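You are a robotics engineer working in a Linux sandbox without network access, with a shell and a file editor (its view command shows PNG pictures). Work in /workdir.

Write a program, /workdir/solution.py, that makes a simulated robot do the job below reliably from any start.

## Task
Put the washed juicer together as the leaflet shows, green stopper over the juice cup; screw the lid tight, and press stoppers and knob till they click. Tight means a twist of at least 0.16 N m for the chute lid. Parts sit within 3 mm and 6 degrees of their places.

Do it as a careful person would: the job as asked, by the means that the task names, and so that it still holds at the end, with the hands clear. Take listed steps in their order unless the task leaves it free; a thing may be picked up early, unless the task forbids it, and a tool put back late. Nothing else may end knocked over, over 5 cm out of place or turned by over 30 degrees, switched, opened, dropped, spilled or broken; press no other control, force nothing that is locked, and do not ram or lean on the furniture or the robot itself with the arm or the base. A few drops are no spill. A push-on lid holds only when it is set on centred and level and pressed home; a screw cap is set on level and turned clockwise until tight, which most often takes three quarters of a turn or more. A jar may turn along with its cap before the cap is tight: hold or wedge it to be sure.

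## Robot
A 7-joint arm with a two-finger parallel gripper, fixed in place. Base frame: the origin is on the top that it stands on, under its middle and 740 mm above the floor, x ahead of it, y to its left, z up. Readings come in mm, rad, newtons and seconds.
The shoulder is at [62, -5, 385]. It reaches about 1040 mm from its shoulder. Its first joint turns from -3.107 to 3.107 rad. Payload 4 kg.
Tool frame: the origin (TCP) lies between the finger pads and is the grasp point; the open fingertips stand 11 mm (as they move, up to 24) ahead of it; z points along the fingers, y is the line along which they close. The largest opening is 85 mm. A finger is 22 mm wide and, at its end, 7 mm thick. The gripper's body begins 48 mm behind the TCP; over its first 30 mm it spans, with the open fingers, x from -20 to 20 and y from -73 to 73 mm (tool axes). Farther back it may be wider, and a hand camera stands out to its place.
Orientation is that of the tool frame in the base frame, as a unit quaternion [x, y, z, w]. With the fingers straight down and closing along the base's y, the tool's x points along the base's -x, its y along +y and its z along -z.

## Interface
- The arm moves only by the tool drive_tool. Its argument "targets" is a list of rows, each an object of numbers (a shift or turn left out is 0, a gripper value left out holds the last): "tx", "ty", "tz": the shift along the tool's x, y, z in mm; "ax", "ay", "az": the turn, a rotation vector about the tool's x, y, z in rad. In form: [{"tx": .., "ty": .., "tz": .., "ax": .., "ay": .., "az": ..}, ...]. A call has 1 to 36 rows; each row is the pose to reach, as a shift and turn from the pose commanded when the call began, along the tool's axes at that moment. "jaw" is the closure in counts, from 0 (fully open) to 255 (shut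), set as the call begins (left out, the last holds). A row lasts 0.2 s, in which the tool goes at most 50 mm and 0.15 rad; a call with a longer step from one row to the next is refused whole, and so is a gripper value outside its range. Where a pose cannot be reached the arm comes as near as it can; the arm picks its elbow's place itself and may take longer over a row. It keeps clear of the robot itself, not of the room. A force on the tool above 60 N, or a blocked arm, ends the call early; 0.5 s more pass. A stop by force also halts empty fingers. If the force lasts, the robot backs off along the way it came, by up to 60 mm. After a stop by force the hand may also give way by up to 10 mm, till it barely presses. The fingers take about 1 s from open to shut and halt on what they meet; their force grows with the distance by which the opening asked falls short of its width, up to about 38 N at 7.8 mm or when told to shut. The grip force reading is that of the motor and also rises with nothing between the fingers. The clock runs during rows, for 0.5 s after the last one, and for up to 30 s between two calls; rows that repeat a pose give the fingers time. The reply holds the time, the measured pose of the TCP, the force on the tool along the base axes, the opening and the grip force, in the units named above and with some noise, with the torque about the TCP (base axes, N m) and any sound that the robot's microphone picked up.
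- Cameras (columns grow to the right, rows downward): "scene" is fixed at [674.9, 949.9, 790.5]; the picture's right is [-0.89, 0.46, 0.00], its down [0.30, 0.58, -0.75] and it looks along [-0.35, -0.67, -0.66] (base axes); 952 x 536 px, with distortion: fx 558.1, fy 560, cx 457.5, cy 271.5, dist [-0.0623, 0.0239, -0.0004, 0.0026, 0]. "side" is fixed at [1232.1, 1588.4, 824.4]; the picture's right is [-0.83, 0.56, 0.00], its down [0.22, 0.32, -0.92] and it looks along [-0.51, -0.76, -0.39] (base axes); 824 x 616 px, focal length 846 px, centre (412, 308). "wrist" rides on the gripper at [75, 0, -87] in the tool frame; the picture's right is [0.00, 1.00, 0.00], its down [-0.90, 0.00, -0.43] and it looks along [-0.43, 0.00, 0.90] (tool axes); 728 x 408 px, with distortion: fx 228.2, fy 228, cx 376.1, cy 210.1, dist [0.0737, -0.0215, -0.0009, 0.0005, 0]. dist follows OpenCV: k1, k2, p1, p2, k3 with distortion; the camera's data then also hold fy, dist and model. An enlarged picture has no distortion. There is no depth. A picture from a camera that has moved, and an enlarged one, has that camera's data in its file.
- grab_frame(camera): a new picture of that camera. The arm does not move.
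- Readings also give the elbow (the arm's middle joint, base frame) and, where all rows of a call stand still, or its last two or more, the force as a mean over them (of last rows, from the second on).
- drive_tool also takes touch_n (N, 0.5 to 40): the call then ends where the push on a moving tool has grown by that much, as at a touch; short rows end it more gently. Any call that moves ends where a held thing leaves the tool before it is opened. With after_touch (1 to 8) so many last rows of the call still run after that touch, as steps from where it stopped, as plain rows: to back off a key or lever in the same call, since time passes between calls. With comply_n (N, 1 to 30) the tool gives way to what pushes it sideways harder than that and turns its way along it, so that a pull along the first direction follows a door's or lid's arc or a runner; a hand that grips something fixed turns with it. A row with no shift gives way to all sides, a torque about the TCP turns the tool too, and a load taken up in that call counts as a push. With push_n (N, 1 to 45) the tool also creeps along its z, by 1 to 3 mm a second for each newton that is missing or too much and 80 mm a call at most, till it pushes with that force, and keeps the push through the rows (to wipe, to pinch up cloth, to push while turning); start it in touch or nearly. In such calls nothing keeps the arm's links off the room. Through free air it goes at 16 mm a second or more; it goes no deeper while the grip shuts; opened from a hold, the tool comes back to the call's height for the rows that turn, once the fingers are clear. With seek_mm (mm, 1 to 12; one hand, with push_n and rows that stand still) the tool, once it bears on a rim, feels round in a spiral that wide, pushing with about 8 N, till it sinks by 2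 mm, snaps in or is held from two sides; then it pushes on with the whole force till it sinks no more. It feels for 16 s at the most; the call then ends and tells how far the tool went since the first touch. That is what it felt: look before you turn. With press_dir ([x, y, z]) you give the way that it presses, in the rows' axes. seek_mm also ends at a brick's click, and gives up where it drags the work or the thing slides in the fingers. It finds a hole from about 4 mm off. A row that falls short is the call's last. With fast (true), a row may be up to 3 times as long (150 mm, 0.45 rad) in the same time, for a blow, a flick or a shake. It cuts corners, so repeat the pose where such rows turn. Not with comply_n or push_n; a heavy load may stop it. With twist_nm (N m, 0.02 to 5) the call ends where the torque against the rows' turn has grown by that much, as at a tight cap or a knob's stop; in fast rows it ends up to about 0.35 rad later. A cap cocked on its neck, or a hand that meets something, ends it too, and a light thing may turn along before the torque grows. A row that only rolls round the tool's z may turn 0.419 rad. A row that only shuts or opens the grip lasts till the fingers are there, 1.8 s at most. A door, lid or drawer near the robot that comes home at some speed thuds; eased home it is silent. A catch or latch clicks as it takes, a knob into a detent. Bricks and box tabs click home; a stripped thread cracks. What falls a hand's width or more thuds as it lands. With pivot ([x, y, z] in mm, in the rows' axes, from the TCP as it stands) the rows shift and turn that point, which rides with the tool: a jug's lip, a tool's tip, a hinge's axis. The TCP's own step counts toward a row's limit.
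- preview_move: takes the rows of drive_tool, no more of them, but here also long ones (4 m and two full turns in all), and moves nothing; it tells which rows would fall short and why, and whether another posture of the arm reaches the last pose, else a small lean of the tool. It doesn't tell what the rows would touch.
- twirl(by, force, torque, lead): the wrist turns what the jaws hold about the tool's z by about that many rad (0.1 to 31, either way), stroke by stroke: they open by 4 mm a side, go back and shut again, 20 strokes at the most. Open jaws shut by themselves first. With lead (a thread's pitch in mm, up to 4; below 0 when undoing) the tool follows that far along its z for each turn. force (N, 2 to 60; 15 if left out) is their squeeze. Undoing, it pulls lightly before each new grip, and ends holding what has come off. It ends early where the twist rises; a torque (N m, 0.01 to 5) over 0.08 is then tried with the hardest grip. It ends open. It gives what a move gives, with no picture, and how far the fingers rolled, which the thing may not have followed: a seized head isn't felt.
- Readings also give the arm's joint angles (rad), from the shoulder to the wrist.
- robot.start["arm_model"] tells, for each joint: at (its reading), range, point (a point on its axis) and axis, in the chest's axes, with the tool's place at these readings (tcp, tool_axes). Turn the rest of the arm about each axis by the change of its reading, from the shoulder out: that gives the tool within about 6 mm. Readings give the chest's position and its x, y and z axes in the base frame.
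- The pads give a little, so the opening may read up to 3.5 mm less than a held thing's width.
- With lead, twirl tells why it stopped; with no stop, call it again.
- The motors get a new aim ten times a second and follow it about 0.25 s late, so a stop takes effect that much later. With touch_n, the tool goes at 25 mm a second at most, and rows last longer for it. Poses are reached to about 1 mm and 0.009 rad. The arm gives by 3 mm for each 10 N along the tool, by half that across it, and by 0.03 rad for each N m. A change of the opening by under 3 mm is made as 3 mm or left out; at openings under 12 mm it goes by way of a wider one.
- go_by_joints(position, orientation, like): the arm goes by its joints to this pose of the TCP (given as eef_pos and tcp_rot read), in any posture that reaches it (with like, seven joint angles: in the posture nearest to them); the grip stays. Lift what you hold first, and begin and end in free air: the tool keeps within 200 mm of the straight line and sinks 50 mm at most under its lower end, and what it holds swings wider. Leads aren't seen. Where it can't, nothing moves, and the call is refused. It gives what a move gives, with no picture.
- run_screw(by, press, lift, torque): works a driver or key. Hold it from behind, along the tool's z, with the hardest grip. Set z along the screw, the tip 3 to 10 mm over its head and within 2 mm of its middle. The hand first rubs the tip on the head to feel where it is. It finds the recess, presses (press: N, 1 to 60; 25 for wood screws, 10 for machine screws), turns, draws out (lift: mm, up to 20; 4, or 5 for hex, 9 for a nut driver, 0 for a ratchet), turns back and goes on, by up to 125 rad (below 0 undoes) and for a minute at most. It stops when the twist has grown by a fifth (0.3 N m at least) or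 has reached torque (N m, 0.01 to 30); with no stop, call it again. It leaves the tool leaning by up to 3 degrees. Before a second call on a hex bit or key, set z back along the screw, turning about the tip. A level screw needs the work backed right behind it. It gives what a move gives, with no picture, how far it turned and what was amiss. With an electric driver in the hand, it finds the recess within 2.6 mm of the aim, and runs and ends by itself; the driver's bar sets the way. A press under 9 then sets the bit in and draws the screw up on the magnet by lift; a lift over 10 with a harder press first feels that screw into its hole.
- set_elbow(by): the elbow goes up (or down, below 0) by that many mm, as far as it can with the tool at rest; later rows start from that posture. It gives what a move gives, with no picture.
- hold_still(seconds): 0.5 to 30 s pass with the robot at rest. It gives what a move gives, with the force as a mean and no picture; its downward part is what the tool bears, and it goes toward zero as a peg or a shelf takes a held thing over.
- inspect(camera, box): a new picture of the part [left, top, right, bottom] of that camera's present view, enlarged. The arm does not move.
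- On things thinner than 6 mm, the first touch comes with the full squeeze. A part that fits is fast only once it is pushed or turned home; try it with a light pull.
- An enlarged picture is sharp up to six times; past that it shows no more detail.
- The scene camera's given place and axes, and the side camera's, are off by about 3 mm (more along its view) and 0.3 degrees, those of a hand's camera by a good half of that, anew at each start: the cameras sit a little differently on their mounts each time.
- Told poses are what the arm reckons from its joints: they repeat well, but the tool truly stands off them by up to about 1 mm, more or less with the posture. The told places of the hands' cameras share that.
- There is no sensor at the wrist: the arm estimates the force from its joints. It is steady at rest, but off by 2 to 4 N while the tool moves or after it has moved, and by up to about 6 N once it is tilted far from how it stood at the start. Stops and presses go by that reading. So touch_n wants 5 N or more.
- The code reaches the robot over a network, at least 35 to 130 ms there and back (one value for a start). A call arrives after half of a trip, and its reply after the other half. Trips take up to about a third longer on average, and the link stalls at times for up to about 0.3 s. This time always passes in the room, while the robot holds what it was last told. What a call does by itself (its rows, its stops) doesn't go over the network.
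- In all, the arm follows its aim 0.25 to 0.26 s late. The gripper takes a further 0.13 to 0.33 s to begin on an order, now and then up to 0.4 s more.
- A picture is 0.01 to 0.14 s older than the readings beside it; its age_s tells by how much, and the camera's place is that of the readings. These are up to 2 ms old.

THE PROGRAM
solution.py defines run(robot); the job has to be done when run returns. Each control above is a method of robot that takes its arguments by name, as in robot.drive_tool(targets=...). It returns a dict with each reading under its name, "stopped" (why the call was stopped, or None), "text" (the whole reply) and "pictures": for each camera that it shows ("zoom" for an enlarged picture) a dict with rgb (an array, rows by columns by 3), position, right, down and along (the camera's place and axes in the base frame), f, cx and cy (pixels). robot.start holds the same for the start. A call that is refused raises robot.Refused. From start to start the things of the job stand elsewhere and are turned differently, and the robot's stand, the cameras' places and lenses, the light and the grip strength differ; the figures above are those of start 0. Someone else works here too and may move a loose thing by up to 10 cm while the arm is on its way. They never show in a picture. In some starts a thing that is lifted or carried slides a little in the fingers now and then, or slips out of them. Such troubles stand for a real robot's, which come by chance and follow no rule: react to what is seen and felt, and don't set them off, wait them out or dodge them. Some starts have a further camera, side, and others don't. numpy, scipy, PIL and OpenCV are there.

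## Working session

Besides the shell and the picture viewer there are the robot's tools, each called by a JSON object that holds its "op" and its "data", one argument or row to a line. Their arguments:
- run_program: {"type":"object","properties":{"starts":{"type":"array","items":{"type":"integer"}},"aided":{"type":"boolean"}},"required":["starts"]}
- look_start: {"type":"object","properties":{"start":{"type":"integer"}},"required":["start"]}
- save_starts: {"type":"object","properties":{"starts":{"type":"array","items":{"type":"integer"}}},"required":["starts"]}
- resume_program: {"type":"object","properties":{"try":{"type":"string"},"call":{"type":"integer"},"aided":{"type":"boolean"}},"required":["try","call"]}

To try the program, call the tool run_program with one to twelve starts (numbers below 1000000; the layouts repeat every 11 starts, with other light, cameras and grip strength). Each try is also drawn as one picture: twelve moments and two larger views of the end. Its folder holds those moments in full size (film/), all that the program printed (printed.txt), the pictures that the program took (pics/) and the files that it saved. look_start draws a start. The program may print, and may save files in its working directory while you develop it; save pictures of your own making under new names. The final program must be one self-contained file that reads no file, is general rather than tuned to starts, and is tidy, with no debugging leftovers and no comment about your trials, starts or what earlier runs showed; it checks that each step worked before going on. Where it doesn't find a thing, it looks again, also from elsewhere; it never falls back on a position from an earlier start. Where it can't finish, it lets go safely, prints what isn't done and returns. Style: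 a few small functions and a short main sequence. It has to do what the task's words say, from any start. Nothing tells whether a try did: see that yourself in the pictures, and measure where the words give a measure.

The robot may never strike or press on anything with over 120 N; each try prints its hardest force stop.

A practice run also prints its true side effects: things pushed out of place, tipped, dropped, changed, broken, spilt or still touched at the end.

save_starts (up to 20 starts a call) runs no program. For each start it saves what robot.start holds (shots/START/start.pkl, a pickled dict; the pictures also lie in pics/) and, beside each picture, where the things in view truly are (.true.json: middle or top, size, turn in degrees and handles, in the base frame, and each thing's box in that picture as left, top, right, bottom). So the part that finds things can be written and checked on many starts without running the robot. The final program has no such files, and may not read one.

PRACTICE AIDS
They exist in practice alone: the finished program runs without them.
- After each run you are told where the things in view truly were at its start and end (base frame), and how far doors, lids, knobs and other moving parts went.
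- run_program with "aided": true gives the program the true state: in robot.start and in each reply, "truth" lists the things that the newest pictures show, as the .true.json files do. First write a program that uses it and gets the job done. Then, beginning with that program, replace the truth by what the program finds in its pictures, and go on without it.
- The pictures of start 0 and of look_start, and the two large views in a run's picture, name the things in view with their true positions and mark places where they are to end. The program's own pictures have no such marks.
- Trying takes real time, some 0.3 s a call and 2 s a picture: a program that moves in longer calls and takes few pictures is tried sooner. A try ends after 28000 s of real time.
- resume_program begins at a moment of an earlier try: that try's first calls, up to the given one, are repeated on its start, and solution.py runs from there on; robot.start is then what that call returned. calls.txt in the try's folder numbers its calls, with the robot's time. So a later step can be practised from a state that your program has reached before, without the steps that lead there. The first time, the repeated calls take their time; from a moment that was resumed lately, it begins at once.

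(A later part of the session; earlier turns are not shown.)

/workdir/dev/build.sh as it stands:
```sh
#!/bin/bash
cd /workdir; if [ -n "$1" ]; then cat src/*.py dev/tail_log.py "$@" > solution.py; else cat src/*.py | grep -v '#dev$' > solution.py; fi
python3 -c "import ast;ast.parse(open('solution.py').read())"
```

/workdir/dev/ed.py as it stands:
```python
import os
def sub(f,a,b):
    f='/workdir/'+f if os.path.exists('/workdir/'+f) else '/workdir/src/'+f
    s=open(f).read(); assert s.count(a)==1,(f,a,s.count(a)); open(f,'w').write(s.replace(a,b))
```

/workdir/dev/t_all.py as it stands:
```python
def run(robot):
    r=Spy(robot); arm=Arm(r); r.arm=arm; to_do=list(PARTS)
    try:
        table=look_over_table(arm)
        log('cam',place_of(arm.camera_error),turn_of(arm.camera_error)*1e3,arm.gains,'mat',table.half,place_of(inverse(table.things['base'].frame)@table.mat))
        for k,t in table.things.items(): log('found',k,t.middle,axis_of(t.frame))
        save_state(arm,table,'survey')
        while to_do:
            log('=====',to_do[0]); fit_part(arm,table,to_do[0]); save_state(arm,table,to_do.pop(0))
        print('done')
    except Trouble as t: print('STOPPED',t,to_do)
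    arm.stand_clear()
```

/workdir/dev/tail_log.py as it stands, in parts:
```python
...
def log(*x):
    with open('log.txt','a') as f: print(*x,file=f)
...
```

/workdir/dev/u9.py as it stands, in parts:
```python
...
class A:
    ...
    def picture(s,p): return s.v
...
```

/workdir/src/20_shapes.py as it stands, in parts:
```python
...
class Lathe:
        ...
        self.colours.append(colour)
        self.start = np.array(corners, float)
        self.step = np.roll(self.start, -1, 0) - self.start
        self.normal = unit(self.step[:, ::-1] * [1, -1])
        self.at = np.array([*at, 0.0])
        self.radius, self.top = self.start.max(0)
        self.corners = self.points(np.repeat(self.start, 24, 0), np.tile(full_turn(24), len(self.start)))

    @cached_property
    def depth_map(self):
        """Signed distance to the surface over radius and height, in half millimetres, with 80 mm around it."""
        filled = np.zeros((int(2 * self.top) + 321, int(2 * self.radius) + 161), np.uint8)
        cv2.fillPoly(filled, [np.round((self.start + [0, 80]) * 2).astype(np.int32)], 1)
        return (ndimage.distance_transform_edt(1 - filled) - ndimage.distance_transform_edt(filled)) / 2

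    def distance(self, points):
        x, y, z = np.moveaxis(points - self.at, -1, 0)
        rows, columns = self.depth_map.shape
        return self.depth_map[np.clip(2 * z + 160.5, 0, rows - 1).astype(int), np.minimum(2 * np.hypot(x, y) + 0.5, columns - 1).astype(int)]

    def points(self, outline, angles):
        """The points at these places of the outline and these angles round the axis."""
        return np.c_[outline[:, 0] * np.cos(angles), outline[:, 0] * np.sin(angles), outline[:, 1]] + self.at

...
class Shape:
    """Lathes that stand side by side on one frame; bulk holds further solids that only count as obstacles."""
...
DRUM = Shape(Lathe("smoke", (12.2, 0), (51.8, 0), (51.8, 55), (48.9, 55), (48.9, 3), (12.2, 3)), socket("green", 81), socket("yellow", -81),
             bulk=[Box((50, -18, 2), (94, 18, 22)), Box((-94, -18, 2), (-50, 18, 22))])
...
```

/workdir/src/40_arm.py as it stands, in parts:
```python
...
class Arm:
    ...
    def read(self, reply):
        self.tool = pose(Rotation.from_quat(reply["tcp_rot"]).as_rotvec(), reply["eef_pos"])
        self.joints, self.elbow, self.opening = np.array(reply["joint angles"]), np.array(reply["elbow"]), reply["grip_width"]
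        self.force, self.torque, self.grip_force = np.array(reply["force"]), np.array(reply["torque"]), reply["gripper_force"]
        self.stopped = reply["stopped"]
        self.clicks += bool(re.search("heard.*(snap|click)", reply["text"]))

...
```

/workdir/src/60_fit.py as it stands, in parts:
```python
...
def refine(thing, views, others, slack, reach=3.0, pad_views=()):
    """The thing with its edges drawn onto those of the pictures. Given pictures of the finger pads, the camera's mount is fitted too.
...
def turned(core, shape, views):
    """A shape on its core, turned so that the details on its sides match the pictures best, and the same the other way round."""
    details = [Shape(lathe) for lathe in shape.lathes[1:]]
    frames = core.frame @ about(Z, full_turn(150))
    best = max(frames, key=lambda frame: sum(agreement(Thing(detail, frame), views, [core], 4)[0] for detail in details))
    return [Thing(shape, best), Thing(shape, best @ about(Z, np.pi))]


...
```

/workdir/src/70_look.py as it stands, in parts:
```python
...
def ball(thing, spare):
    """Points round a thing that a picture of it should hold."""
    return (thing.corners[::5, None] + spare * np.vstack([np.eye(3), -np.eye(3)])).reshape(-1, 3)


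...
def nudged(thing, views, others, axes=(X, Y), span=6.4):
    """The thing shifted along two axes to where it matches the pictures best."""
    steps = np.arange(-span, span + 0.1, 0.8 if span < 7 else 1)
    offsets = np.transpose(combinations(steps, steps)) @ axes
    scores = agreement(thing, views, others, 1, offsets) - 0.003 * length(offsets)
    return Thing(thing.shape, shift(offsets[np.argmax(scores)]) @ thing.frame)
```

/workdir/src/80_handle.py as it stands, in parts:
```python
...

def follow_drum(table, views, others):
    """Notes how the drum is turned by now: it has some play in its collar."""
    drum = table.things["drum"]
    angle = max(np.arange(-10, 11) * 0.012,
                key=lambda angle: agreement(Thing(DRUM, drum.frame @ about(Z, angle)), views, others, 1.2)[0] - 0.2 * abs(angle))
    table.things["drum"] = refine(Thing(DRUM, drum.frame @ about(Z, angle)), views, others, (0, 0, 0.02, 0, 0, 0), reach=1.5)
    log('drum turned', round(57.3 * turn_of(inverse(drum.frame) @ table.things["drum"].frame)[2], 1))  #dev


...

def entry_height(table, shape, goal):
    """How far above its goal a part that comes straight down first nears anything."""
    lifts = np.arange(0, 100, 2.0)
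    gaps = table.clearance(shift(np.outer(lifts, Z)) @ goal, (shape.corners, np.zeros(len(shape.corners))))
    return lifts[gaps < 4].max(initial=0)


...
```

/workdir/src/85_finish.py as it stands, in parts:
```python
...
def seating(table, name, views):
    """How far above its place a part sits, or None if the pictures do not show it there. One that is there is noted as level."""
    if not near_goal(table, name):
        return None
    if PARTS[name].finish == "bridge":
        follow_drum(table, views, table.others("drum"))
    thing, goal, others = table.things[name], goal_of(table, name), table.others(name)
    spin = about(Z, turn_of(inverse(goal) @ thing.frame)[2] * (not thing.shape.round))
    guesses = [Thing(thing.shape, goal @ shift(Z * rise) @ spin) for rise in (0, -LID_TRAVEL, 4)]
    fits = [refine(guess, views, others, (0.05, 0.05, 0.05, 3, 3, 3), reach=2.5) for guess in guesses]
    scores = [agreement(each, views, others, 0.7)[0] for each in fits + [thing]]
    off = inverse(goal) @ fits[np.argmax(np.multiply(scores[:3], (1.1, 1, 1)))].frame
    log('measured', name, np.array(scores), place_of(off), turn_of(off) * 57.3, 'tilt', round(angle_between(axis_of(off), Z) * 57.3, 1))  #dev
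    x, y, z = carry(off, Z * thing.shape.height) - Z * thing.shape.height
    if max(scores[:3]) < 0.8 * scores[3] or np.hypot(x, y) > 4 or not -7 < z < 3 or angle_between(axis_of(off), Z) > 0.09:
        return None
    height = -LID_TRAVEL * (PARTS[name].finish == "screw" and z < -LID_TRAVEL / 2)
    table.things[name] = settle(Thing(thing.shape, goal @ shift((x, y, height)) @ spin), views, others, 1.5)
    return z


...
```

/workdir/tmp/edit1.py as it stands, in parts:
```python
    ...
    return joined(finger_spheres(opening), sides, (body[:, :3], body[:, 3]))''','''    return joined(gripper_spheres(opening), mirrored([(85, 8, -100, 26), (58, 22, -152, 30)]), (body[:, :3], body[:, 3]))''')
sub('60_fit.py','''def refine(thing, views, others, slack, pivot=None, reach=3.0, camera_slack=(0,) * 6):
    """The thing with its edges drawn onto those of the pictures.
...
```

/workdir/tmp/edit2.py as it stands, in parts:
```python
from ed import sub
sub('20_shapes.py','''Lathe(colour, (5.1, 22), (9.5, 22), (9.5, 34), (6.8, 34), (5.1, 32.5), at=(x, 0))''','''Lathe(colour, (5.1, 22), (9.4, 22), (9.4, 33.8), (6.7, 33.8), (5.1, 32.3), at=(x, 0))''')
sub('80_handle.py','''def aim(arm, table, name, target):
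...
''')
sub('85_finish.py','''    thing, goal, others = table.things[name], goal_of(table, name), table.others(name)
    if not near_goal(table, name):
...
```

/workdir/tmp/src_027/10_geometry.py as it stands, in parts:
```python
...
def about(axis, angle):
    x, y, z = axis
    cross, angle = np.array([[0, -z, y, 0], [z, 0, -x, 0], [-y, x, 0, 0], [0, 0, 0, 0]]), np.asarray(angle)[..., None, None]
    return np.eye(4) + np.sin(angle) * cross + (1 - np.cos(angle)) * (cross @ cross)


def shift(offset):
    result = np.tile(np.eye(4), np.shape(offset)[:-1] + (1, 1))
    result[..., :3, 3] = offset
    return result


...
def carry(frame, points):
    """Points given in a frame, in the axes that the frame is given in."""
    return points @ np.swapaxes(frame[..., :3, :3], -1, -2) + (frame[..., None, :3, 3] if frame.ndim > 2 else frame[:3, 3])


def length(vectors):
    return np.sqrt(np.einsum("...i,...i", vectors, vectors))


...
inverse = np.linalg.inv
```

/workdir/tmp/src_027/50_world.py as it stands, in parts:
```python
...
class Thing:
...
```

```bash
cd /workdir/dev; cat > ../tmp/edit3.py <<'EOF'
from ed import sub
s=open('/workdir/src/80_handle.py').read()
a=s.index('def follow_drum'); b=s.index('def entry_height')
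s=s[:a]+'''def turn_drum(table, towards):
    """The drum has some play in its collar. Notes that one of its sockets is now turned towards this place."""
    x, y, _ = carry(inverse(table.things["drum"].frame), towards)
    table.things["drum"] = Thing(DRUM, table.things["drum"].frame @ about(Z, np.arctan(y / x)))
    log('drum turned', round(57.3 * np.arctan(y / x), 1))  #dev


def aim(arm, table, name, target):
    """How far a thing, or the drum's socket under a target, lies to the side of its known place, seen from where the hand is."""
    known, view, others = table.things[name], arm.picture(ball(target, 20)), table.others(name) + [arm.carried] * bool(arm.load)
    if name == "drum" and length((target.middle - known.middle)[:2]) > DRUM.radius:
        known = min((Thing(detail, known.frame) for detail in DRUM.details), key=lambda each: length(each.middle - target.middle))
        turn_drum(table, nudged(known, [view], others, (known.frame[:3, 0] / 4, known.frame[:3, 1]), 10).middle)
    seen = refine(Thing(known.shape, table.things[name].frame), [view], others, (0, 0, 0, 1.5, 1.5, 0.5), reach=2)
    log('aim', name, seen.middle - known.middle)  #dev
    return shift((seen.middle - known.middle) * [1, 1, 0])


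'''+s[b:]
open('/workdir/src/80_handle.py','w').write(s)
sub('85_finish.py','''        follow_drum(table, views, table.others("drum"))
''','''        turn_drum(table, table.things[name].middle)
''')
sub('20_shapes.py','''    def distance(self, points):
        return np.min([solid.distance(points) for solid in self.solids], 0)
''','''    @cached_property
    def details(self):
        """Its further lathes, each as a shape of its own."""
        return [Shape(lathe) for lathe in self.lathes[1:]]

    def distance(self, points):
        return np.min([solid.distance(points) for solid in self.solids], 0)
''')
sub('60_fit.py','''    details = [Shape(lathe) for lathe in shape.lathes[1:]]
''','')
sub('60_fit.py','''for detail in details))''','''for detail in shape.details))''')
EOF
PYTHONPATH=. python3 ../tmp/edit3.py; sed -i 's/S.follow_drum(table,vs,table.others(.drum.));/S.turn_drum(table,mid);/' u9.py; export OMP_NUM_THREADS=1 OPENBLAS_NUM_THREADS=1; timeout 500 python3 u9.py | cut -c1-60; cat kin.py | head -70
```

```text
60 yel median [0.54 0.92] worst [1.3  0.05] seated: stopper 
60 gre median [0.86 0.3 ] worst [0.05 0.03] seated: stopper 
63 yel median [ 0.36 -0.61] worst [0.88 0.29] seated: stoppe
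63 gre median [1.26 0.78] worst [0.48 0.24] seated: stopper 
66 yel median [ 0.2  -0.62] worst [0.83 0.13] seated: stoppe
66 gre median [0.01 0.39] worst [0.8  0.04] seated: stopper 
67 yel median [0.31 0.83] worst [1.14 0.38] seated: stopper 
67 gre median [ 0.55 -2.13] worst [0.06 0.03] seated: stoppe
71 yel median [ 0.2  -1.46] worst [0.93 0.05] seated: stoppe
71 gre median [ 1.11 -4.38] worst [0.07 0.06] seated: stoppe
74 yel median [0.51 0.83] worst [0.8  0.23] seated: stopper 
74 gre median [2.27 0.9 ] worst [0.53 0.26] seated: stopper 
75 yel median [-0.85  0.64] worst [0.53 0.31] seated: stoppe
75 gre median [1.35 0.16] worst [0.07 0.02] seated: stopper 
76 yel median [ 0.52 -0.  ] worst [1.5 0.4] seated: stopper 
76 gre median [0.2  1.26] worst [0.06 0.02] seated: stopper 
80 yel median [-0.56  0.62] worst [0.94 0.55] seated: stoppe
80 gre median [1.6  0.44] worst [0.31 0.11] seated: stopper 
81 yel median [0.42 0.23] worst [0.81 0.07] seated: stopper 
81 gre median [ 0.41 -1.25] worst [0.08 0.03] seated: stoppe
# kinematic stand-in: whole job without vision
from data import *
import time,traceback
from multiprocessing import Pool
from scipy.spatial.transform import Rotation as R
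LOW,HIGH=np.array([[-3.1,-2.2,-3.1,-2.55,-3.1,-2.07,-3.1],[3.1,2.2,3.1,2.55,3.1,2.07,3.1]])
class Fake:
    class Refused(Exception): pass
    def __init__(s,n):
        st=pickle.load(open(f'/workdir/shots/{n}/start.pkl','rb')); s.q=np.array(st['joint angles']); s.T=S.tool_pose(s.q); s.w=85.; s.t=0; s.notes=[]; s.start=s.reply(); s.byj=0; s.elb=0; s.arm=None; s.table=None; s.watch=None
    def reply(s,text='',stopped=None):
        return {'tcp_rot':R.from_matrix(s.T[:3,:3]).as_quat(),'eef_pos':s.T[:3,3],'joint angles':s.q,'elbow':S.joint_frames(s.q)[3][:3,3],'grip_width':s.w,'force':[0,0,0],'gripper_force':20*(s.w<84),'torque':[0,0,0],'text':text,'stopped':stopped}
    def path(s,targets):
        P=s.T@S.pose([[r['ax'],r['ay'],r['az']] for r in targets],[[r['tx'],r['ty'],r['tz']] for r in targets]); D=S.paced(np.concatenate([s.T[None],P]),20,.07)
        return D,S.followed(s.q,D)
    def preview_move(s,targets):
        D,Q=s.path(targets); return {'text':'ok' if ((Q>LOW)&(Q<HIGH)).all() else 'fall short'}
    def check(s,Q,free):
        if not ((Q>LOW)&(Q<HIGH)).all(): s.notes.append(f'LIMIT {s.watch} {Q[0]} {Q[-1]} '+'>'.join(f.name for f in traceback.extract_stack()[-8:-3]))
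        F=S.joint_frames(Q); el=F[3][:,2,3].min()
        if el<340: s.notes.append(f'ELBOW {s.watch} {el:.0f}')
        if free:
            g=s.table.clearance(F[-1]@S.FLANGE,S.joined(S.hand_spheres(s.w),s.arm.load_spheres()))
            if g.min()<min(g[0],g[-1],4)-2: s.notes.append(f'GAP {s.watch} {g[0]:.0f} {g.min():.0f} {g[-1]:.0f}')
    def drive_tool(s,targets,jaw=None,**k):
        D,Q=s.path(targets); s.check(Q,'fast' in k); s.q=Q[-1]; s.T=D[-1]; s.t+=.2*len(targets)+.65
        if S.length(S.place_of(S.tool_pose(s.q))-S.place_of(s.T))>3: s.notes.append(f'UNREACHED {s.watch} {s.q}')
        if jaw is not None: s.w=85*(1-jaw/255)
        return s.reply()
    def go_by_joints(s,position,orientation,like):
        s.check(np.linspace(s.q,like,10),True); s.t+=1+np.abs(like-s.q).max()/.35; s.q=np.array(like); s.T=S.tool_pose(s.q); s.byj+=1; return s.reply()
    def set_elbow(s,by):
        s.elb+=1; s.t+=2
        for i in range(150):
            F=S.joint_frames(s.q); ax=np.einsum('nij,nj->ni',F[:,:3,:3],S.JOINT_AXES); J=np.c_[np.cross(ax,s.T[:3,3]-S.place_of(F))/1000,ax]; nv=np.linalg.svd(J.T)[2][-1]
            h=lambda q:S.joint_frames(q)[3][2,3]; q=max((S.followed(s.q+d*nv,s.T[None])[0] for d in(.04,-.04)),key=h)
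            if h(q)<h(s.q)+.05 or not((q>LOW)&(q<HIGH)).all(): break
            s.q=q
        return s.reply()
    def twirl(s,**k): return s.reply(stopped='torque asked for')
def one(n):
    cv2.setNumThreads(1); t0=time.process_time()
    table=found(n)
    if n==0: table.things['knob']=S.Thing(S.KNOB,S.pose((0,np.pi/2,0),(542,-45,12.8)))
    r=Fake(n); arm=S.Arm(r); r.arm=arm; r.table=table; arm.picture=lambda *a,**k:None
    for k,t in table.things.items():
        if 'stopper' in k and abs(t.frame[2,2])<.4:
            a=S.unit(S.axis_of(t.frame)*[1,1,0]); table.things[k]=S.Thing(t.shape,S.pose(np.cross(S.Z,a)*np.pi/2,np.r_[t.middle[:2],21])@S.shift(-t.shape.middle))
    L=[]; S.log=lambda *a: L.append(f'{r.watch}:'+' '.join(str(x) for x in a)) if a[0]=='route' or a[0]=='plan' and a[2]>2 and a[3]>18 else 0
    S.print=lambda *a: L.append('!!'+str(a[0]))
    S.study=lambda arm,table,name: S.close_views(arm,table,name); S.lower=lambda arm,part,seated: arm.glide(seated,step=4)
    def seating(table,name,views):
        g=S.goal_of(table,name); return -3.8 if S.length(S.place_of(g)-S.place_of(table.things[name].frame))<5 else None
    S.seating=seating; S.check_surroundings=lambda *a:0; S.last_look=lambda arm,table,name,v: table.things[name]; S.refine=lambda t,*a,**k:t; S.has_slid=lambda *a:False; S.check_load=lambda *a:0; S.keep=lambda *a,**k:0; S.dump=lambda v:0
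    sj=arm.set_jaw
    def set_jaw(w):
        sj(w); p=S.PARTS.get(r.watch)
        for g in p.grips if p else ():
            if w==g.width-g.squeeze: arm.opening=r.w=g.width
    arm.set_jaw=set_jaw
    def pd(arm,table,name,*a,pd=pd0): pd(arm,table,name,*a); arm.clicks=1
    S.press_down=pd
    try:
        things=table.things; table.things={}; S.survey(arm,table,S.whole_length(table,10)); table.things=things
        for k in S.PARTS: S.fit_part(arm,table,k)
    except S.Trouble as t: L.append(f'STOP {t}')
    return f'== {n} t {r.t:.0f} byj {r.byj} elbow {r.elb} cpu {time.process_time()-t0:.0f}\n  '+'\n  '.join(x[:220] for x in (L+r.notes)[:14])
pd0=S.press_down
if __name__=='__main__':
    with Pool(2) as p:
```

```bash
cd /workdir/dev; export OMP_NUM_THREADS=1 OPENBLAS_NUM_THREADS=1; tail -3 kin.py; sed -i 's/S.seating=seating;/S.seating=seating; S.aim=lambda *a: np.eye(4);/' kin.py; timeout 400 python3 kin.py 2 5 | cut -c1-200; cd ..; dev/build.sh dev/t_all.py; python3 -m pyflakes solution.py 2>&1 | head
```

```text
if __name__=='__main__':
    with Pool(2) as p:
        for o in p.imap(one,[int(a) for a in sys.argv[1:]]): print(o,flush=True)
== 2 t 546 byj 9 elbow 9 cpu 89
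  
== 5 t 534 byj 3 elbow 5 cpu 132
  pusher:plan pusher 10 inf
python3.13: No module named pyflakes
```

{"op": "run_program", "data": {
  "starts": [88,89,90,91,92,93,94,95,96,97,98],
  "aided": true
}}

```text
start 88: the program ran to its end; ended at 807 s after 218 calls; force stops 0; side effects: none; picture: runs/028_start88/film.png
truly, at the start (base frame, mm): clear juice cup middle [421.0, 72.0, 55.0], turned -2.0 degrees; black pulp cup middle [520.0, -215.0, 55.0], turned 103.0 degrees; green froth sieve middle [525.0, 506.0, 27.0], turned 40.0 degrees; juicer drum middle [198.0, -204.0, 40.0], turned -97.0 degrees; orange shaft seal middle [491.0, 4.0, 22.0], turned -166.0 degrees; grey wiper frame middle [412.0, -236.0, 45.0], turned 8.0 degrees; mesh strainer middle [452.0, -70.0, 52.0], turned 101.0 degrees; brown auger middle [523.0, 290.0, 48.0], turned -133.0 degrees; red hopper middle [218.0, 476.0, 32.0], turned -143.0 degrees; black pusher middle [391.0, 594.0, 19.0], turned -161.0 degrees; mesh brush middle [442.0, 492.0, 61.0], turned 90.0 degrees; green juice stopper middle [378.0, -128.0, 21.0], turned 99.0 degrees; yellow pulp stopper middle [425.0, 136.0, 21.0], turned -162.0 degrees; chute lid middle [237.0, 327.0, 68.0], turned 90.0 degrees; speed knob middle [552.0, -45.0, 13.0], turned 96.0 degrees; juicer motor base middle [302.0, 97.0, 88.0], turned 90.0 degrees
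truly, at the end (base frame, mm): clear juice cup middle [421.0, 72.0, 55.0], turned -2.0 degrees; black pulp cup middle [520.0, -215.0, 55.0], turned 103.0 degrees; green froth sieve middle [525.0, 506.0, 27.0], turned 40.0 degrees; juicer drum middle [198.0, -204.0, 40.0], turned -97.0 degrees; orange shaft seal middle [491.0, 4.0, 22.0], turned -166.0 degrees; grey wiper frame middle [412.0, -236.0, 45.0], turned 8.0 degrees; mesh strainer middle [452.0, -70.0, 52.0], turned 101.0 degrees; brown auger middle [523.0, 290.0, 48.0], turned -133.0 degrees; red hopper middle [218.0, 476.0, 32.0], turned -143.0 degrees; black pusher middle [391.0, 594.0, 19.0], turned -161.0 degrees; mesh brush middle [442.0, 492.0, 61.0], turned 89.0 degrees; green juice stopper middle [378.0, -128.0, 21.0], turned 99.0 degrees; yellow pulp stopper middle [425.0, 136.0, 21.0], turned -162.0 degrees; chute lid middle [237.0, 327.0, 68.0], turned 90.0 degrees; speed knob middle [552.0, -45.0, 13.0], turned 96.0 degrees
knob: I can't get the fingers round it
knob: I can't get the fingers round it
knob: I can't get the fingers round it
knob: I can't get the fingers round it
knob: I can't get the fingers round it
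knob: the fingers closed to 19.6 mm
knob: the fingers closed to 19.6 mm
knob: I can't get the fingers round it
knob: I can't get the fingers round it
knob: the fingers closed to 19.6 mm
knob: I can't get the fingers round it
knob: I can't get the fingers round it
STOPPED the knob does not go into its place ['knob', 'brush', 'juice cup', 'pulp cup', 'sieve', 'drum', 'yellow stopper', 'green stopper', 'seal', 'wiper', 'strainer', 'auger', 'lid', 'hopper', 'pusher']

start 89: the program ran to its end; ended at 1090 s after 574 calls; force stops 0; side effects: none; picture: runs/028_start89/film.png
truly, at the start (base frame, mm): clear juice cup middle [553.0, -313.0, 55.0], turned -45.0 degrees; black pulp cup middle [-226.0, -491.0, 29.0], turned -81.0 degrees; green froth sieve middle [758.0, -403.0, 23.0], turned -84.0 degrees; juicer drum middle [69.0, -238.0, 40.0], turned -83.0 degrees; orange shaft seal middle [339.0, -363.0, 22.0], turned 92.0 degrees; grey wiper frame middle [-96.0, -335.0, 45.0], turned 164.0 degrees; mesh strainer middle [4.0, -472.0, 52.0], turned -89.0 degrees; brown auger middle [448.0, -429.0, 48.0], turned 30.0 degrees; red hopper middle [710.0, -157.0, 32.0], turned -86.0 degrees; black pusher middle [538.0, -435.0, 59.0], turned -176.0 degrees; mesh brush middle [692.0, -392.0, 61.0], turned 0.0 degrees; green juice stopper middle [284.0, -452.0, 21.0], turned 152.0 degrees; yellow pulp stopper middle [165.0, -450.0, 21.0], turned 19.0 degrees; chute lid middle [536.0, -135.0, 68.0], turned -113.0 degrees; speed knob middle [89.0, -386.0, 22.0], turned -46.0 degrees; juicer motor base middle [297.0, -252.0, 88.0], turned 0.0 degrees
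truly, at the end (base frame, mm): clear juice cup middle [397.0, -252.0, 63.0], turned -127.0 degrees; black pulp cup middle [198.0, -252.0, 63.0], turned 150.0 degrees; green froth sieve middle [399.0, -253.0, 100.0], turned 34.0 degrees; juicer drum middle [298.0, -253.0, 155.0], turned 0.0 degrees; orange shaft seal middle [298.0, -253.0, 137.0], turned 123.0 degrees; grey wiper frame middle [298.0, -253.0, 164.0], turned 10.0 degrees; mesh strainer middle [298.0, -253.0, 171.0], turned -171.0 degrees; brown auger middle [298.0, -252.0, 183.0], turned 30.0 degrees; red hopper middle [298.0, -252.0, 275.0], turned -88.0 degrees; black pusher middle [299.0, -253.0, 271.0], turned 69.0 degrees; mesh brush middle [176.0, -197.0, 69.0], turned 90.0 degrees; green juice stopper middle [379.0, -253.0, 163.0], turned 42.0 degrees; yellow pulp stopper middle [217.0, -253.0, 163.0], turned -155.0 degrees; chute lid middle [298.0, -253.0, 226.0], turned 59.0 degrees; speed knob middle [419.0, -197.0, 32.0], turned -57.0 degrees; juicer motor base middle [297.0, -252.0, 88.0], turned 0.0 degrees
green stopper: the fingers closed to 10.8 mm
done

start 90: the program ran to its end; ended at 991 s after 508 calls; force stops 0; side effects: none; picture: runs/028_start90/film.png
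truly, at the start (base frame, mm): clear juice cup middle [518.0, 507.0, 55.0], turned -142.0 degrees; black pulp cup middle [430.0, -280.0, 55.0], turned -74.0 degrees; green froth sieve middle [366.0, 617.0, 21.0], turned -113.0 degrees; juicer drum middle [198.0, -188.0, 40.0], turned 100.0 degrees; orange shaft seal middle [482.0, 231.0, 22.0], turned -128.0 degrees; grey wiper frame middle [365.0, -142.0, 45.0], turned -178.0 degrees; mesh strainer middle [519.0, -82.0, 52.0], turned 36.0 degrees; brown auger middle [463.0, 351.0, 48.0], turned 5.0 degrees; red hopper middle [189.0, 514.0, 32.0], turned 84.0 degrees; black pusher middle [401.0, 499.0, 59.0], turned 92.0 degrees; mesh brush middle [442.0, 542.0, 61.0], turned 90.0 degrees; green juice stopper middle [335.0, -227.0, 21.0], turned 37.0 degrees; yellow pulp stopper middle [452.0, 184.0, 21.0], turned -177.0 degrees; chute lid middle [237.0, 377.0, 68.0], turned 90.0 degrees; speed knob middle [513.0, 43.0, 22.0], turned -56.0 degrees; juicer motor base middle [302.0, 147.0, 88.0], turned 90.0 degrees
truly, at the end (base frame, mm): clear juice cup middle [303.0, 248.0, 63.0], turned -67.0 degrees; black pulp cup middle [302.0, 46.0, 63.0], turned -89.0 degrees; green froth sieve middle [302.0, 246.0, 100.0], turned 99.0 degrees; juicer drum middle [301.0, 146.0, 155.0], turned 91.0 degrees; orange shaft seal middle [302.0, 146.0, 137.0], turned -149.0 degrees; grey wiper frame middle [301.0, 145.0, 164.0], turned 161.0 degrees; mesh strainer middle [301.0, 146.0, 171.0], turned -83.0 degrees; brown auger middle [302.0, 146.0, 183.0], turned -118.0 degrees; red hopper middle [301.0, 146.0, 275.0], turned -163.0 degrees; black pusher middle [301.0, 145.0, 271.0], turned -48.0 degrees; mesh brush middle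 [248.0, 25.0, 69.0], turned 105.0 degrees; green juice stopper middle [300.0, 227.0, 163.0], turned 115.0 degrees; yellow pulp stopper middle [302.0, 65.0, 163.0], turned -68.0 degrees; chute lid middle [301.0, 146.0, 226.0], turned 53.0 degrees; speed knob middle [247.0, 269.0, 32.0], turned -74.0 degrees; juicer motor base middle [302.0, 147.0, 88.0], turned 90.0 degrees
done

start 91: the program ran to its end; ended at 1200 s after 667 calls; force stops 0; side effects: none; picture: runs/028_start91/film.png
truly, at the start (base frame, mm): clear juice cup middle [481.0, 438.0, 55.0], turned 176.0 degrees; black pulp cup middle [528.0, -193.0, 55.0], turned -46.0 degrees; green froth sieve middle [512.0, 715.0, 21.0], turned -102.0 degrees; juicer drum middle [292.0, -53.0, 40.0], turned 90.0 degrees; orange shaft seal middle [480.0, 250.0, 22.0], turned -15.0 degrees; grey wiper frame middle [427.0, -53.0, 45.0], turned 90.0 degrees; mesh strainer middle [542.0, -32.0, 52.0], turned -2.0 degrees; brown auger middle [504.0, 565.0, 48.0], turned -76.0 degrees; red hopper middle [287.0, 622.0, 32.0], turned 90.0 degrees; black pusher middle [396.0, 633.0, 59.0], turned 4.0 degrees; mesh brush middle [492.0, 642.0, 61.0], turned 90.0 degrees; green juice stopper middle [590.0, 54.0, 13.0], turned 4.0 degrees; yellow pulp stopper middle [482.0, 371.0, 21.0], turned -165.0 degrees; chute lid middle [257.0, 497.0, 68.0], turned 7.0 degrees; speed knob middle [448.0, 43.0, 22.0], turned 173.0 degrees; leaflet middle [70.0, 454.0, 133.0], turned 89.0 degrees
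truly, at the end (base frame, mm): clear juice cup middle [352.0, 347.0, 63.0], turned -108.0 degrees; black pulp cup middle [353.0, 147.0, 63.0], turned -26.0 degrees; green froth sieve middle [352.0, 348.0, 100.0], turned -53.0 degrees; juicer drum middle [352.0, 246.0, 155.0], turned 89.0 degrees; orange shaft seal middle [352.0, 246.0, 137.0], turned -65.0 degrees; grey wiper frame middle [351.0, 245.0, 164.0], turned -66.0 degrees; mesh strainer middle [352.0, 245.0, 171.0], turned -1.0 degrees; brown auger middle [352.0, 246.0, 183.0], turned -41.0 degrees; red hopper middle [352.0, 245.0, 275.0], turned -107.0 degrees; black pusher middle [352.0, 245.0, 271.0], turned -68.0 degrees; mesh brush middle [297.0, 125.0, 69.0], turned 165.0 degrees; green juice stopper middle [353.0, 327.0, 163.0], turned 95.0 degrees; yellow pulp stopper middle [351.0, 165.0, 163.0], turned -47.0 degrees; chute lid middle [352.0, 246.0, 226.0], turned -107.0 degrees; speed knob middle [297.0, 369.0, 32.0], turned 17.0 degrees; juicer motor base middle [352.0, 247.0, 88.0], turned 90.0 degrees
green stopper: it slipped out of the fingers
lid: it slipped out of the fingers
pusher: it slipped out of the fingers
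done

start 92: the program ran to its end; ended at 1090 s after 595 calls; force stops 0; side effects: none; picture: runs/028_start92/film.png
truly, at the start (base frame, mm): clear juice cup middle [575.0, 73.0, 55.0], turned 66.0 degrees; black pulp cup middle [219.0, -510.0, 55.0], turned -56.0 degrees; green froth sieve middle [727.0, 224.0, 25.0], turned 56.0 degrees; juicer drum middle [57.0, -272.0, 40.0], turned -133.0 degrees; orange shaft seal middle [656.0, -118.0, 11.0], turned 45.0 degrees; grey wiper frame middle [100.0, -417.0, 45.0], turned -130.0 degrees; mesh strainer middle [225.0, -358.0, 52.0], turned 62.0 degrees; brown auger middle [598.0, -47.0, 48.0], turned 148.0 degrees; red hopper middle [602.0, 240.0, 32.0], turned 132.0 degrees; black pusher middle [655.0, 8.0, 59.0], turned -154.0 degrees; mesh brush middle [731.0, 106.0, 61.0], turned 45.0 degrees; green juice stopper middle [312.0, -377.0, 21.0], turned 175.0 degrees; yellow pulp stopper middle [354.0, -253.0, 21.0], turned -110.0 degrees; chute lid middle [477.0, 158.0, 68.0], turned 133.0 degrees; speed knob middle [503.0, -225.0, 22.0], turned 11.0 degrees; juicer motor base middle [353.0, -74.0, 88.0], turned 45.0 degrees
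truly, at the end (base frame, mm): clear juice cup middle [424.0, -4.0, 63.0], turned 81.0 degrees; black pulp cup middle [282.0, -144.0, 63.0], turned -68.0 degrees; green froth sieve middle [424.0, -4.0, 100.0], turned -133.0 degrees; juicer drum middle [352.0, -74.0, 155.0], turned 45.0 degrees; orange shaft seal middle [353.0, -74.0, 137.0], turned 139.0 degrees; grey wiper frame middle [352.0, -74.0, 164.0], turned -166.0 degrees; mesh strainer middle [353.0, -74.0, 171.0], turned 107.0 degrees; brown auger middle [352.0, -74.0, 183.0], turned -9.0 degrees; red hopper middle [351.0, -74.0, 275.0], turned -105.0 degrees; black pusher middle [351.0, -74.0, 271.0], turned 97.0 degrees; mesh brush middle [228.0, -122.0, 69.0], turned 60.0 degrees; green juice stopper middle [409.0, -17.0, 163.0], turned 48.0 degrees; yellow pulp stopper middle [294.0, -132.0, 163.0], turned -143.0 degrees; chute lid middle [352.0, -74.0, 226.0], turned 108.0 degrees; speed knob middle [400.0, 51.0, 32.0], turned 86.0 degrees; juicer motor base middle [353.0, -74.0, 88.0], turned 45.0 degrees
hopper: it slipped out of the fingers
done

start 93: the program ran to its end; ended at 1271 s after 661 calls; force stops 0; side effects: none; picture: runs/028_start93/film.png
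truly, at the start (base frame, mm): clear juice cup middle [556.0, 463.0, 55.0], turned 54.0 degrees; black pulp cup middle [396.0, -100.0, 55.0], turned -104.0 degrees; green froth sieve middle [434.0, 519.0, 27.0], turned -165.0 degrees; juicer drum middle [276.0, -167.0, 40.0], turned 99.0 degrees; orange shaft seal middle [462.0, 313.0, 22.0], turned 159.0 degrees; grey wiper frame middle [422.0, -241.0, 45.0], turned -87.0 degrees; mesh strainer middle [546.0, 146.0, 52.0], turned -170.0 degrees; brown auger middle [575.0, 338.0, 48.0], turned 43.0 degrees; red hopper middle [287.0, 522.0, 32.0], turned 90.0 degrees; black pusher middle [469.0, 645.0, 19.0], turned 24.0 degrees; mesh brush middle [492.0, 542.0, 61.0], turned 90.0 degrees; green juice stopper middle [549.0, -162.0, 21.0], turned 139.0 degrees; yellow pulp stopper middle [483.0, 218.0, 21.0], turned -142.0 degrees; chute lid middle [287.0, 377.0, 68.0], turned 90.0 degrees; speed knob middle [475.0, -147.0, 22.0], turned -135.0 degrees; juicer motor base middle [352.0, 147.0, 88.0], turned 90.0 degrees
truly, at the end (base frame, mm): clear juice cup middle [352.0, 247.0, 63.0], turned 35.0 degrees; black pulp cup middle [353.0, 47.0, 63.0], turned 22.0 degrees; green froth sieve middle [353.0, 248.0, 100.0], turned 116.0 degrees; juicer drum middle [352.0, 146.0, 155.0], turned 91.0 degrees; orange shaft seal middle [352.0, 146.0, 137.0], turned -2.0 degrees; grey wiper frame middle [352.0, 145.0, 164.0], turned 110.0 degrees; mesh strainer middle [352.0, 145.0, 171.0], turned -9.0 degrees; brown auger middle [352.0, 146.0, 183.0], turned -39.0 degrees; red hopper middle [353.0, 146.0, 275.0], turned 61.0 degrees; black pusher middle [352.0, 146.0, 271.0], turned 76.0 degrees; mesh brush middle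 [298.0, 25.0, 69.0], turned -103.0 degrees; green juice stopper middle [351.0, 227.0, 163.0], turned 117.0 degrees; yellow pulp stopper middle [353.0, 65.0, 163.0], turned -100.0 degrees; chute lid middle [352.0, 146.0, 226.0], turned -52.0 degrees; speed knob middle [297.0, 269.0, 32.0], turned -75.0 degrees; juicer motor base middle [352.0, 147.0, 88.0], turned 90.0 degrees
pusher: it does not go in
pusher: it does not go in
done

start 94: the program ran to its end; ended at 1139 s after 591 calls; force stops 0; side effects: none; picture: runs/028_start94/film.png
truly, at the start (base frame, mm): clear juice cup middle [895.0, 73.0, 55.0], turned 11.0 degrees; black pulp cup middle [104.0, -499.0, 29.0], turned 121.0 degrees; green froth sieve middle [818.0, 189.0, 22.0], turned -124.0 degrees; juicer drum middle [112.0, -249.0, 40.0], turned -111.0 degrees; orange shaft seal middle [670.0, -107.0, 22.0], turned -100.0 degrees; grey wiper frame middle [303.0, -272.0, 45.0], turned -46.0 degrees; mesh strainer middle [211.0, -374.0, 52.0], turned 52.0 degrees; brown auger middle [517.0, -176.0, 48.0], turned 156.0 degrees; red hopper middle [632.0, 277.0, 32.0], turned 95.0 degrees; black pusher middle [711.0, -47.0, 59.0], turned 55.0 degrees; mesh brush middle [802.0, 106.0, 61.0], turned 45.0 degrees; green juice stopper middle [581.0, -82.0, 21.0], turned 159.0 degrees; yellow pulp stopper middle [640.0, -128.0, 21.0], turned 103.0 degrees; chute lid middle [540.0, 134.0, 68.0], turned 45.0 degrees; speed knob middle [630.0, 47.0, 22.0], turned 142.0 degrees; leaflet middle [364.0, 304.0, 133.0], turned 53.0 degrees
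truly, at the end (base frame, mm): clear juice cup middle [495.0, -3.0, 63.0], turned -93.0 degrees; black pulp cup middle [354.0, -145.0, 63.0], turned -53.0 degrees; green froth sieve middle [496.0, -3.0, 100.0], turned -47.0 degrees; juicer drum middle [423.0, -75.0, 155.0], turned 45.0 degrees; orange shaft seal middle [423.0, -74.0, 137.0], turned -49.0 degrees; grey wiper frame middle [423.0, -76.0, 164.0], turned 173.0 degrees; mesh strainer middle [423.0, -75.0, 171.0], turned 94.0 degrees; brown auger middle [424.0, -74.0, 183.0], turned -158.0 degrees; red hopper middle [423.0, -76.0, 275.0], turned 81.0 degrees; black pusher middle [423.0, -76.0, 271.0], turned 40.0 degrees; mesh brush middle [298.0, -122.0, 69.0], turned 135.0 degrees; green juice stopper middle [480.0, -17.0, 163.0], turned 130.0 degrees; yellow pulp stopper middle [366.0, -132.0, 163.0], turned -114.0 degrees; chute lid middle [423.0, -75.0, 226.0], turned 135.0 degrees; speed knob middle [471.0, 51.0, 32.0], turned -158.0 degrees; juicer motor base middle [424.0, -74.0, 88.0], turned 45.0 degrees
done

start 95: the program ran to its end; ended at 1277 s after 656 calls; force stops 0; side effects: none; picture: runs/028_start95/film.png
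truly, at the start (base frame, mm): clear juice cup middle [651.0, 78.0, 55.0], turned 113.0 degrees; black pulp cup middle [294.0, -513.0, 55.0], turned 112.0 degrees; green froth sieve middle [742.0, 154.0, 27.0], turned 177.0 degrees; juicer drum middle [180.0, -202.0, 40.0], turned 44.0 degrees; orange shaft seal middle [657.0, -190.0, 11.0], turned 46.0 degrees; grey wiper frame middle [302.0, -265.0, 45.0], turned -50.0 degrees; mesh strainer middle [327.0, -405.0, 52.0], turned -47.0 degrees; brown auger middle [688.0, -46.0, 48.0], turned -127.0 degrees; red hopper middle [626.0, 261.0, 32.0], turned 83.0 degrees; black pusher middle [776.0, 11.0, 59.0], turned 179.0 degrees; mesh brush middle [802.0, 106.0, 61.0], turned 45.0 degrees; green juice stopper middle [183.0, -423.0, 21.0], turned 131.0 degrees; yellow pulp stopper middle [467.0, -200.0, 21.0], turned 132.0 degrees; chute lid middle [540.0, 134.0, 68.0], turned 45.0 degrees; speed knob middle [539.0, -302.0, 15.0], turned 87.0 degrees; juicer motor base middle [424.0, -74.0, 88.0], turned 45.0 degrees
truly, at the end (base frame, mm): clear juice cup middle [495.0, -4.0, 63.0], turned 68.0 degrees; black pulp cup middle [352.0, -145.0, 63.0], turned -53.0 degrees; green froth sieve middle [496.0, -4.0, 100.0], turned 171.0 degrees; juicer drum middle [425.0, -75.0, 155.0], turned 44.0 degrees; orange shaft seal middle [424.0, -75.0, 137.0], turned -153.0 degrees; grey wiper frame middle [424.0, -75.0, 164.0], turned 152.0 degrees; mesh strainer middle [425.0, -75.0, 171.0], turned -133.0 degrees; brown auger middle [424.0, -74.0, 183.0], turned -172.0 degrees; red hopper middle [424.0, -75.0, 275.0], turned 100.0 degrees; black pusher middle [425.0, -75.0, 271.0], turned 172.0 degrees; mesh brush middle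 [298.0, -122.0, 69.0], turned 142.0 degrees; green juice stopper middle [483.0, -18.0, 163.0], turned 84.0 degrees; yellow pulp stopper middle [366.0, -131.0, 163.0], turned -95.0 degrees; chute lid middle [425.0, -75.0, 226.0], turned 11.0 degrees; speed knob middle [471.0, 51.0, 32.0], turned 59.0 degrees; juicer motor base middle [424.0, -74.0, 88.0], turned 45.0 degrees
strainer: it slipped out of the fingers
hopper: it slipped out of the fingers
done

start 96: the program ran to its end; ended at 1107 s after 578 calls; force stops 0; side effects: none; picture: runs/028_start96/film.png
truly, at the start (base frame, mm): clear juice cup middle [615.0, 216.0, 55.0], turned -8.0 degrees; black pulp cup middle [578.0, -326.0, 29.0], turned 3.0 degrees; green froth sieve middle [588.0, 426.0, 27.0], turned -88.0 degrees; juicer drum middle [381.0, -204.0, 40.0], turned -168.0 degrees; orange shaft seal middle [570.0, 353.0, 22.0], turned -153.0 degrees; grey wiper frame middle [513.0, -51.0, 45.0], turned -175.0 degrees; mesh strainer middle [640.0, -84.0, 52.0], turned 53.0 degrees; brown auger middle [674.0, 328.0, 48.0], turned -82.0 degrees; red hopper middle [387.0, 572.0, 32.0], turned 90.0 degrees; black pusher middle [511.0, 451.0, 59.0], turned -29.0 degrees; mesh brush middle [592.0, 592.0, 61.0], turned 90.0 degrees; green juice stopper middle [680.0, 83.0, 21.0], turned 91.0 degrees; yellow pulp stopper middle [550.0, 510.0, 21.0], turned -121.0 degrees; chute lid middle [387.0, 427.0, 68.0], turned 90.0 degrees; speed knob middle [696.0, 24.0, 10.0], turned -10.0 degrees; leaflet middle [169.0, 560.0, 133.0], turned 100.0 degrees
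truly, at the end (base frame, mm): clear juice cup middle [453.0, 298.0, 63.0], turned 63.0 degrees; black pulp cup middle [452.0, 97.0, 63.0], turned -179.0 degrees; green froth sieve middle [452.0, 299.0, 100.0], turned 39.0 degrees; juicer drum middle [453.0, 198.0, 155.0], turned 92.0 degrees; orange shaft seal middle [452.0, 198.0, 137.0], turned 58.0 degrees; grey wiper frame middle [452.0, 198.0, 164.0], turned -144.0 degrees; mesh strainer middle [452.0, 198.0, 171.0], turned -128.0 degrees; brown auger middle [452.0, 197.0, 183.0], turned -140.0 degrees; red hopper middle [453.0, 198.0, 275.0], turned 126.0 degrees; black pusher middle [453.0, 198.0, 271.0], turned -45.0 degrees; mesh brush middle [397.0, 76.0, 69.0], turned -105.0 degrees; green juice stopper middle [450.0, 279.0, 163.0], turned 115.0 degrees; yellow pulp stopper middle [455.0, 117.0, 163.0], turned -113.0 degrees; chute lid middle [453.0, 198.0, 226.0], turned 46.0 degrees; speed knob middle [397.0, 319.0, 32.0], turned -22.0 degrees; juicer motor base middle [452.0, 197.0, 88.0], turned 90.0 degrees
done

start 97: the program ran to its end; ended at 1094 s after 602 calls; force stops 0; side effects: none; picture: runs/028_start97/film.png
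truly, at the start (base frame, mm): clear juice cup middle [569.0, 305.0, 55.0], turned 179.0 degrees; black pulp cup middle [408.0, -236.0, 55.0], turned -51.0 degrees; green froth sieve middle [400.0, 598.0, 27.0], turned 146.0 degrees; juicer drum middle [268.0, -138.0, 40.0], turned -90.0 degrees; orange shaft seal middle [561.0, 116.0, 22.0], turned 82.0 degrees; grey wiper frame middle [552.0, 18.0, 45.0], turned 134.0 degrees; mesh strainer middle [569.0, -275.0, 47.0], turned 26.0 degrees; brown auger middle [575.0, 635.0, 48.0], turned 159.0 degrees; red hopper middle [254.0, 580.0, 32.0], turned 58.0 degrees; black pusher middle [548.0, 476.0, 59.0], turned -35.0 degrees; mesh brush middle [492.0, 592.0, 61.0], turned 90.0 degrees; green juice stopper middle [533.0, -184.0, 21.0], turned -161.0 degrees; yellow pulp stopper middle [569.0, 365.0, 21.0], turned -110.0 degrees; chute lid middle [287.0, 427.0, 68.0], turned 90.0 degrees; speed knob middle [393.0, 491.0, 22.0], turned 134.0 degrees; juicer motor base middle [352.0, 197.0, 88.0], turned 90.0 degrees
truly, at the end (base frame, mm): clear juice cup middle [353.0, 298.0, 63.0], turned -125.0 degrees; black pulp cup middle [352.0, 97.0, 63.0], turned 3.0 degrees; green froth sieve middle [353.0, 298.0, 100.0], turned -109.0 degrees; juicer drum middle [353.0, 197.0, 155.0], turned 90.0 degrees; orange shaft seal middle [353.0, 197.0, 137.0], turned -174.0 degrees; grey wiper frame middle [353.0, 197.0, 164.0], turned -180.0 degrees; mesh strainer middle [353.0, 196.0, 171.0], turned -30.0 degrees; brown auger middle [352.0, 198.0, 183.0], turned -156.0 degrees; red hopper middle [354.0, 197.0, 275.0], turned 39.0 degrees; black pusher middle [354.0, 197.0, 271.0], turned -51.0 degrees; mesh brush middle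 [297.0, 75.0, 69.0], turned 170.0 degrees; green juice stopper middle [353.0, 278.0, 163.0], turned 101.0 degrees; yellow pulp stopper middle [353.0, 116.0, 163.0], turned -64.0 degrees; chute lid middle [353.0, 197.0, 226.0], turned 18.0 degrees; speed knob middle [297.0, 319.0, 32.0], turned -61.0 degrees; juicer motor base middle [352.0, 197.0, 88.0], turned 90.0 degrees
brush: it slipped out of the fingers
done

start 98: the program ran to its end; ended at 1091 s after 565 calls; force stops 0; side effects: none; picture: runs/028_start98/film.png
truly, at the start (base frame, mm): clear juice cup middle [583.0, -154.0, 55.0], turned -44.0 degrees; black pulp cup middle [443.0, -292.0, 55.0], turned 124.0 degrees; green froth sieve middle [696.0, 177.0, 27.0], turned 96.0 degrees; juicer drum middle [98.0, -244.0, 40.0], turned 45.0 degrees; orange shaft seal middle [396.0, -382.0, 11.0], turned -135.0 degrees; grey wiper frame middle [125.0, -408.0, 45.0], turned -123.0 degrees; mesh strainer middle [256.0, -471.0, 52.0], turned 40.0 degrees; brown auger middle [601.0, -7.0, 48.0], turned -156.0 degrees; red hopper middle [566.0, 279.0, 32.0], turned 179.0 degrees; black pusher middle [862.0, 119.0, 19.0], turned -48.0 degrees; mesh brush middle [731.0, 106.0, 61.0], turned 45.0 degrees; green juice stopper middle [300.0, -343.0, 21.0], turned 57.0 degrees; yellow pulp stopper middle [697.0, -4.0, 21.0], turned 167.0 degrees; chute lid middle [503.0, 84.0, 68.0], turned 134.0 degrees; speed knob middle [491.0, -245.0, 22.0], turned -88.0 degrees
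truly, at the end (base frame, mm): clear juice cup middle [424.0, -3.0, 63.0], turned 69.0 degrees; black pulp cup middle [283.0, -144.0, 63.0], turned 64.0 degrees; green froth sieve middle [425.0, -2.0, 100.0], turned 7.0 degrees; juicer drum middle [354.0, -74.0, 155.0], turned 45.0 degrees; orange shaft seal middle [353.0, -74.0, 137.0], turned -149.0 degrees; grey wiper frame middle [354.0, -74.0, 164.0], turned -149.0 degrees; mesh strainer middle [354.0, -75.0, 171.0], turned -63.0 degrees; brown auger middle [353.0, -73.0, 183.0], turned 159.0 degrees; red hopper middle [354.0, -75.0, 275.0], turned -62.0 degrees; black pusher middle [354.0, -75.0, 271.0], turned -33.0 degrees; mesh brush middle [228.0, -121.0, 69.0], turned 61.0 degrees; green juice stopper middle [410.0, -17.0, 163.0], turned 46.0 degrees; yellow pulp stopper middle [297.0, -132.0, 163.0], turned -108.0 degrees; chute lid middle [354.0, -74.0, 226.0], turned -44.0 degrees; speed knob middle [400.0, 51.0, 32.0], turned 2.0 degrees; juicer motor base middle [353.0, -74.0, 88.0], turned 45.0 degrees
done
```

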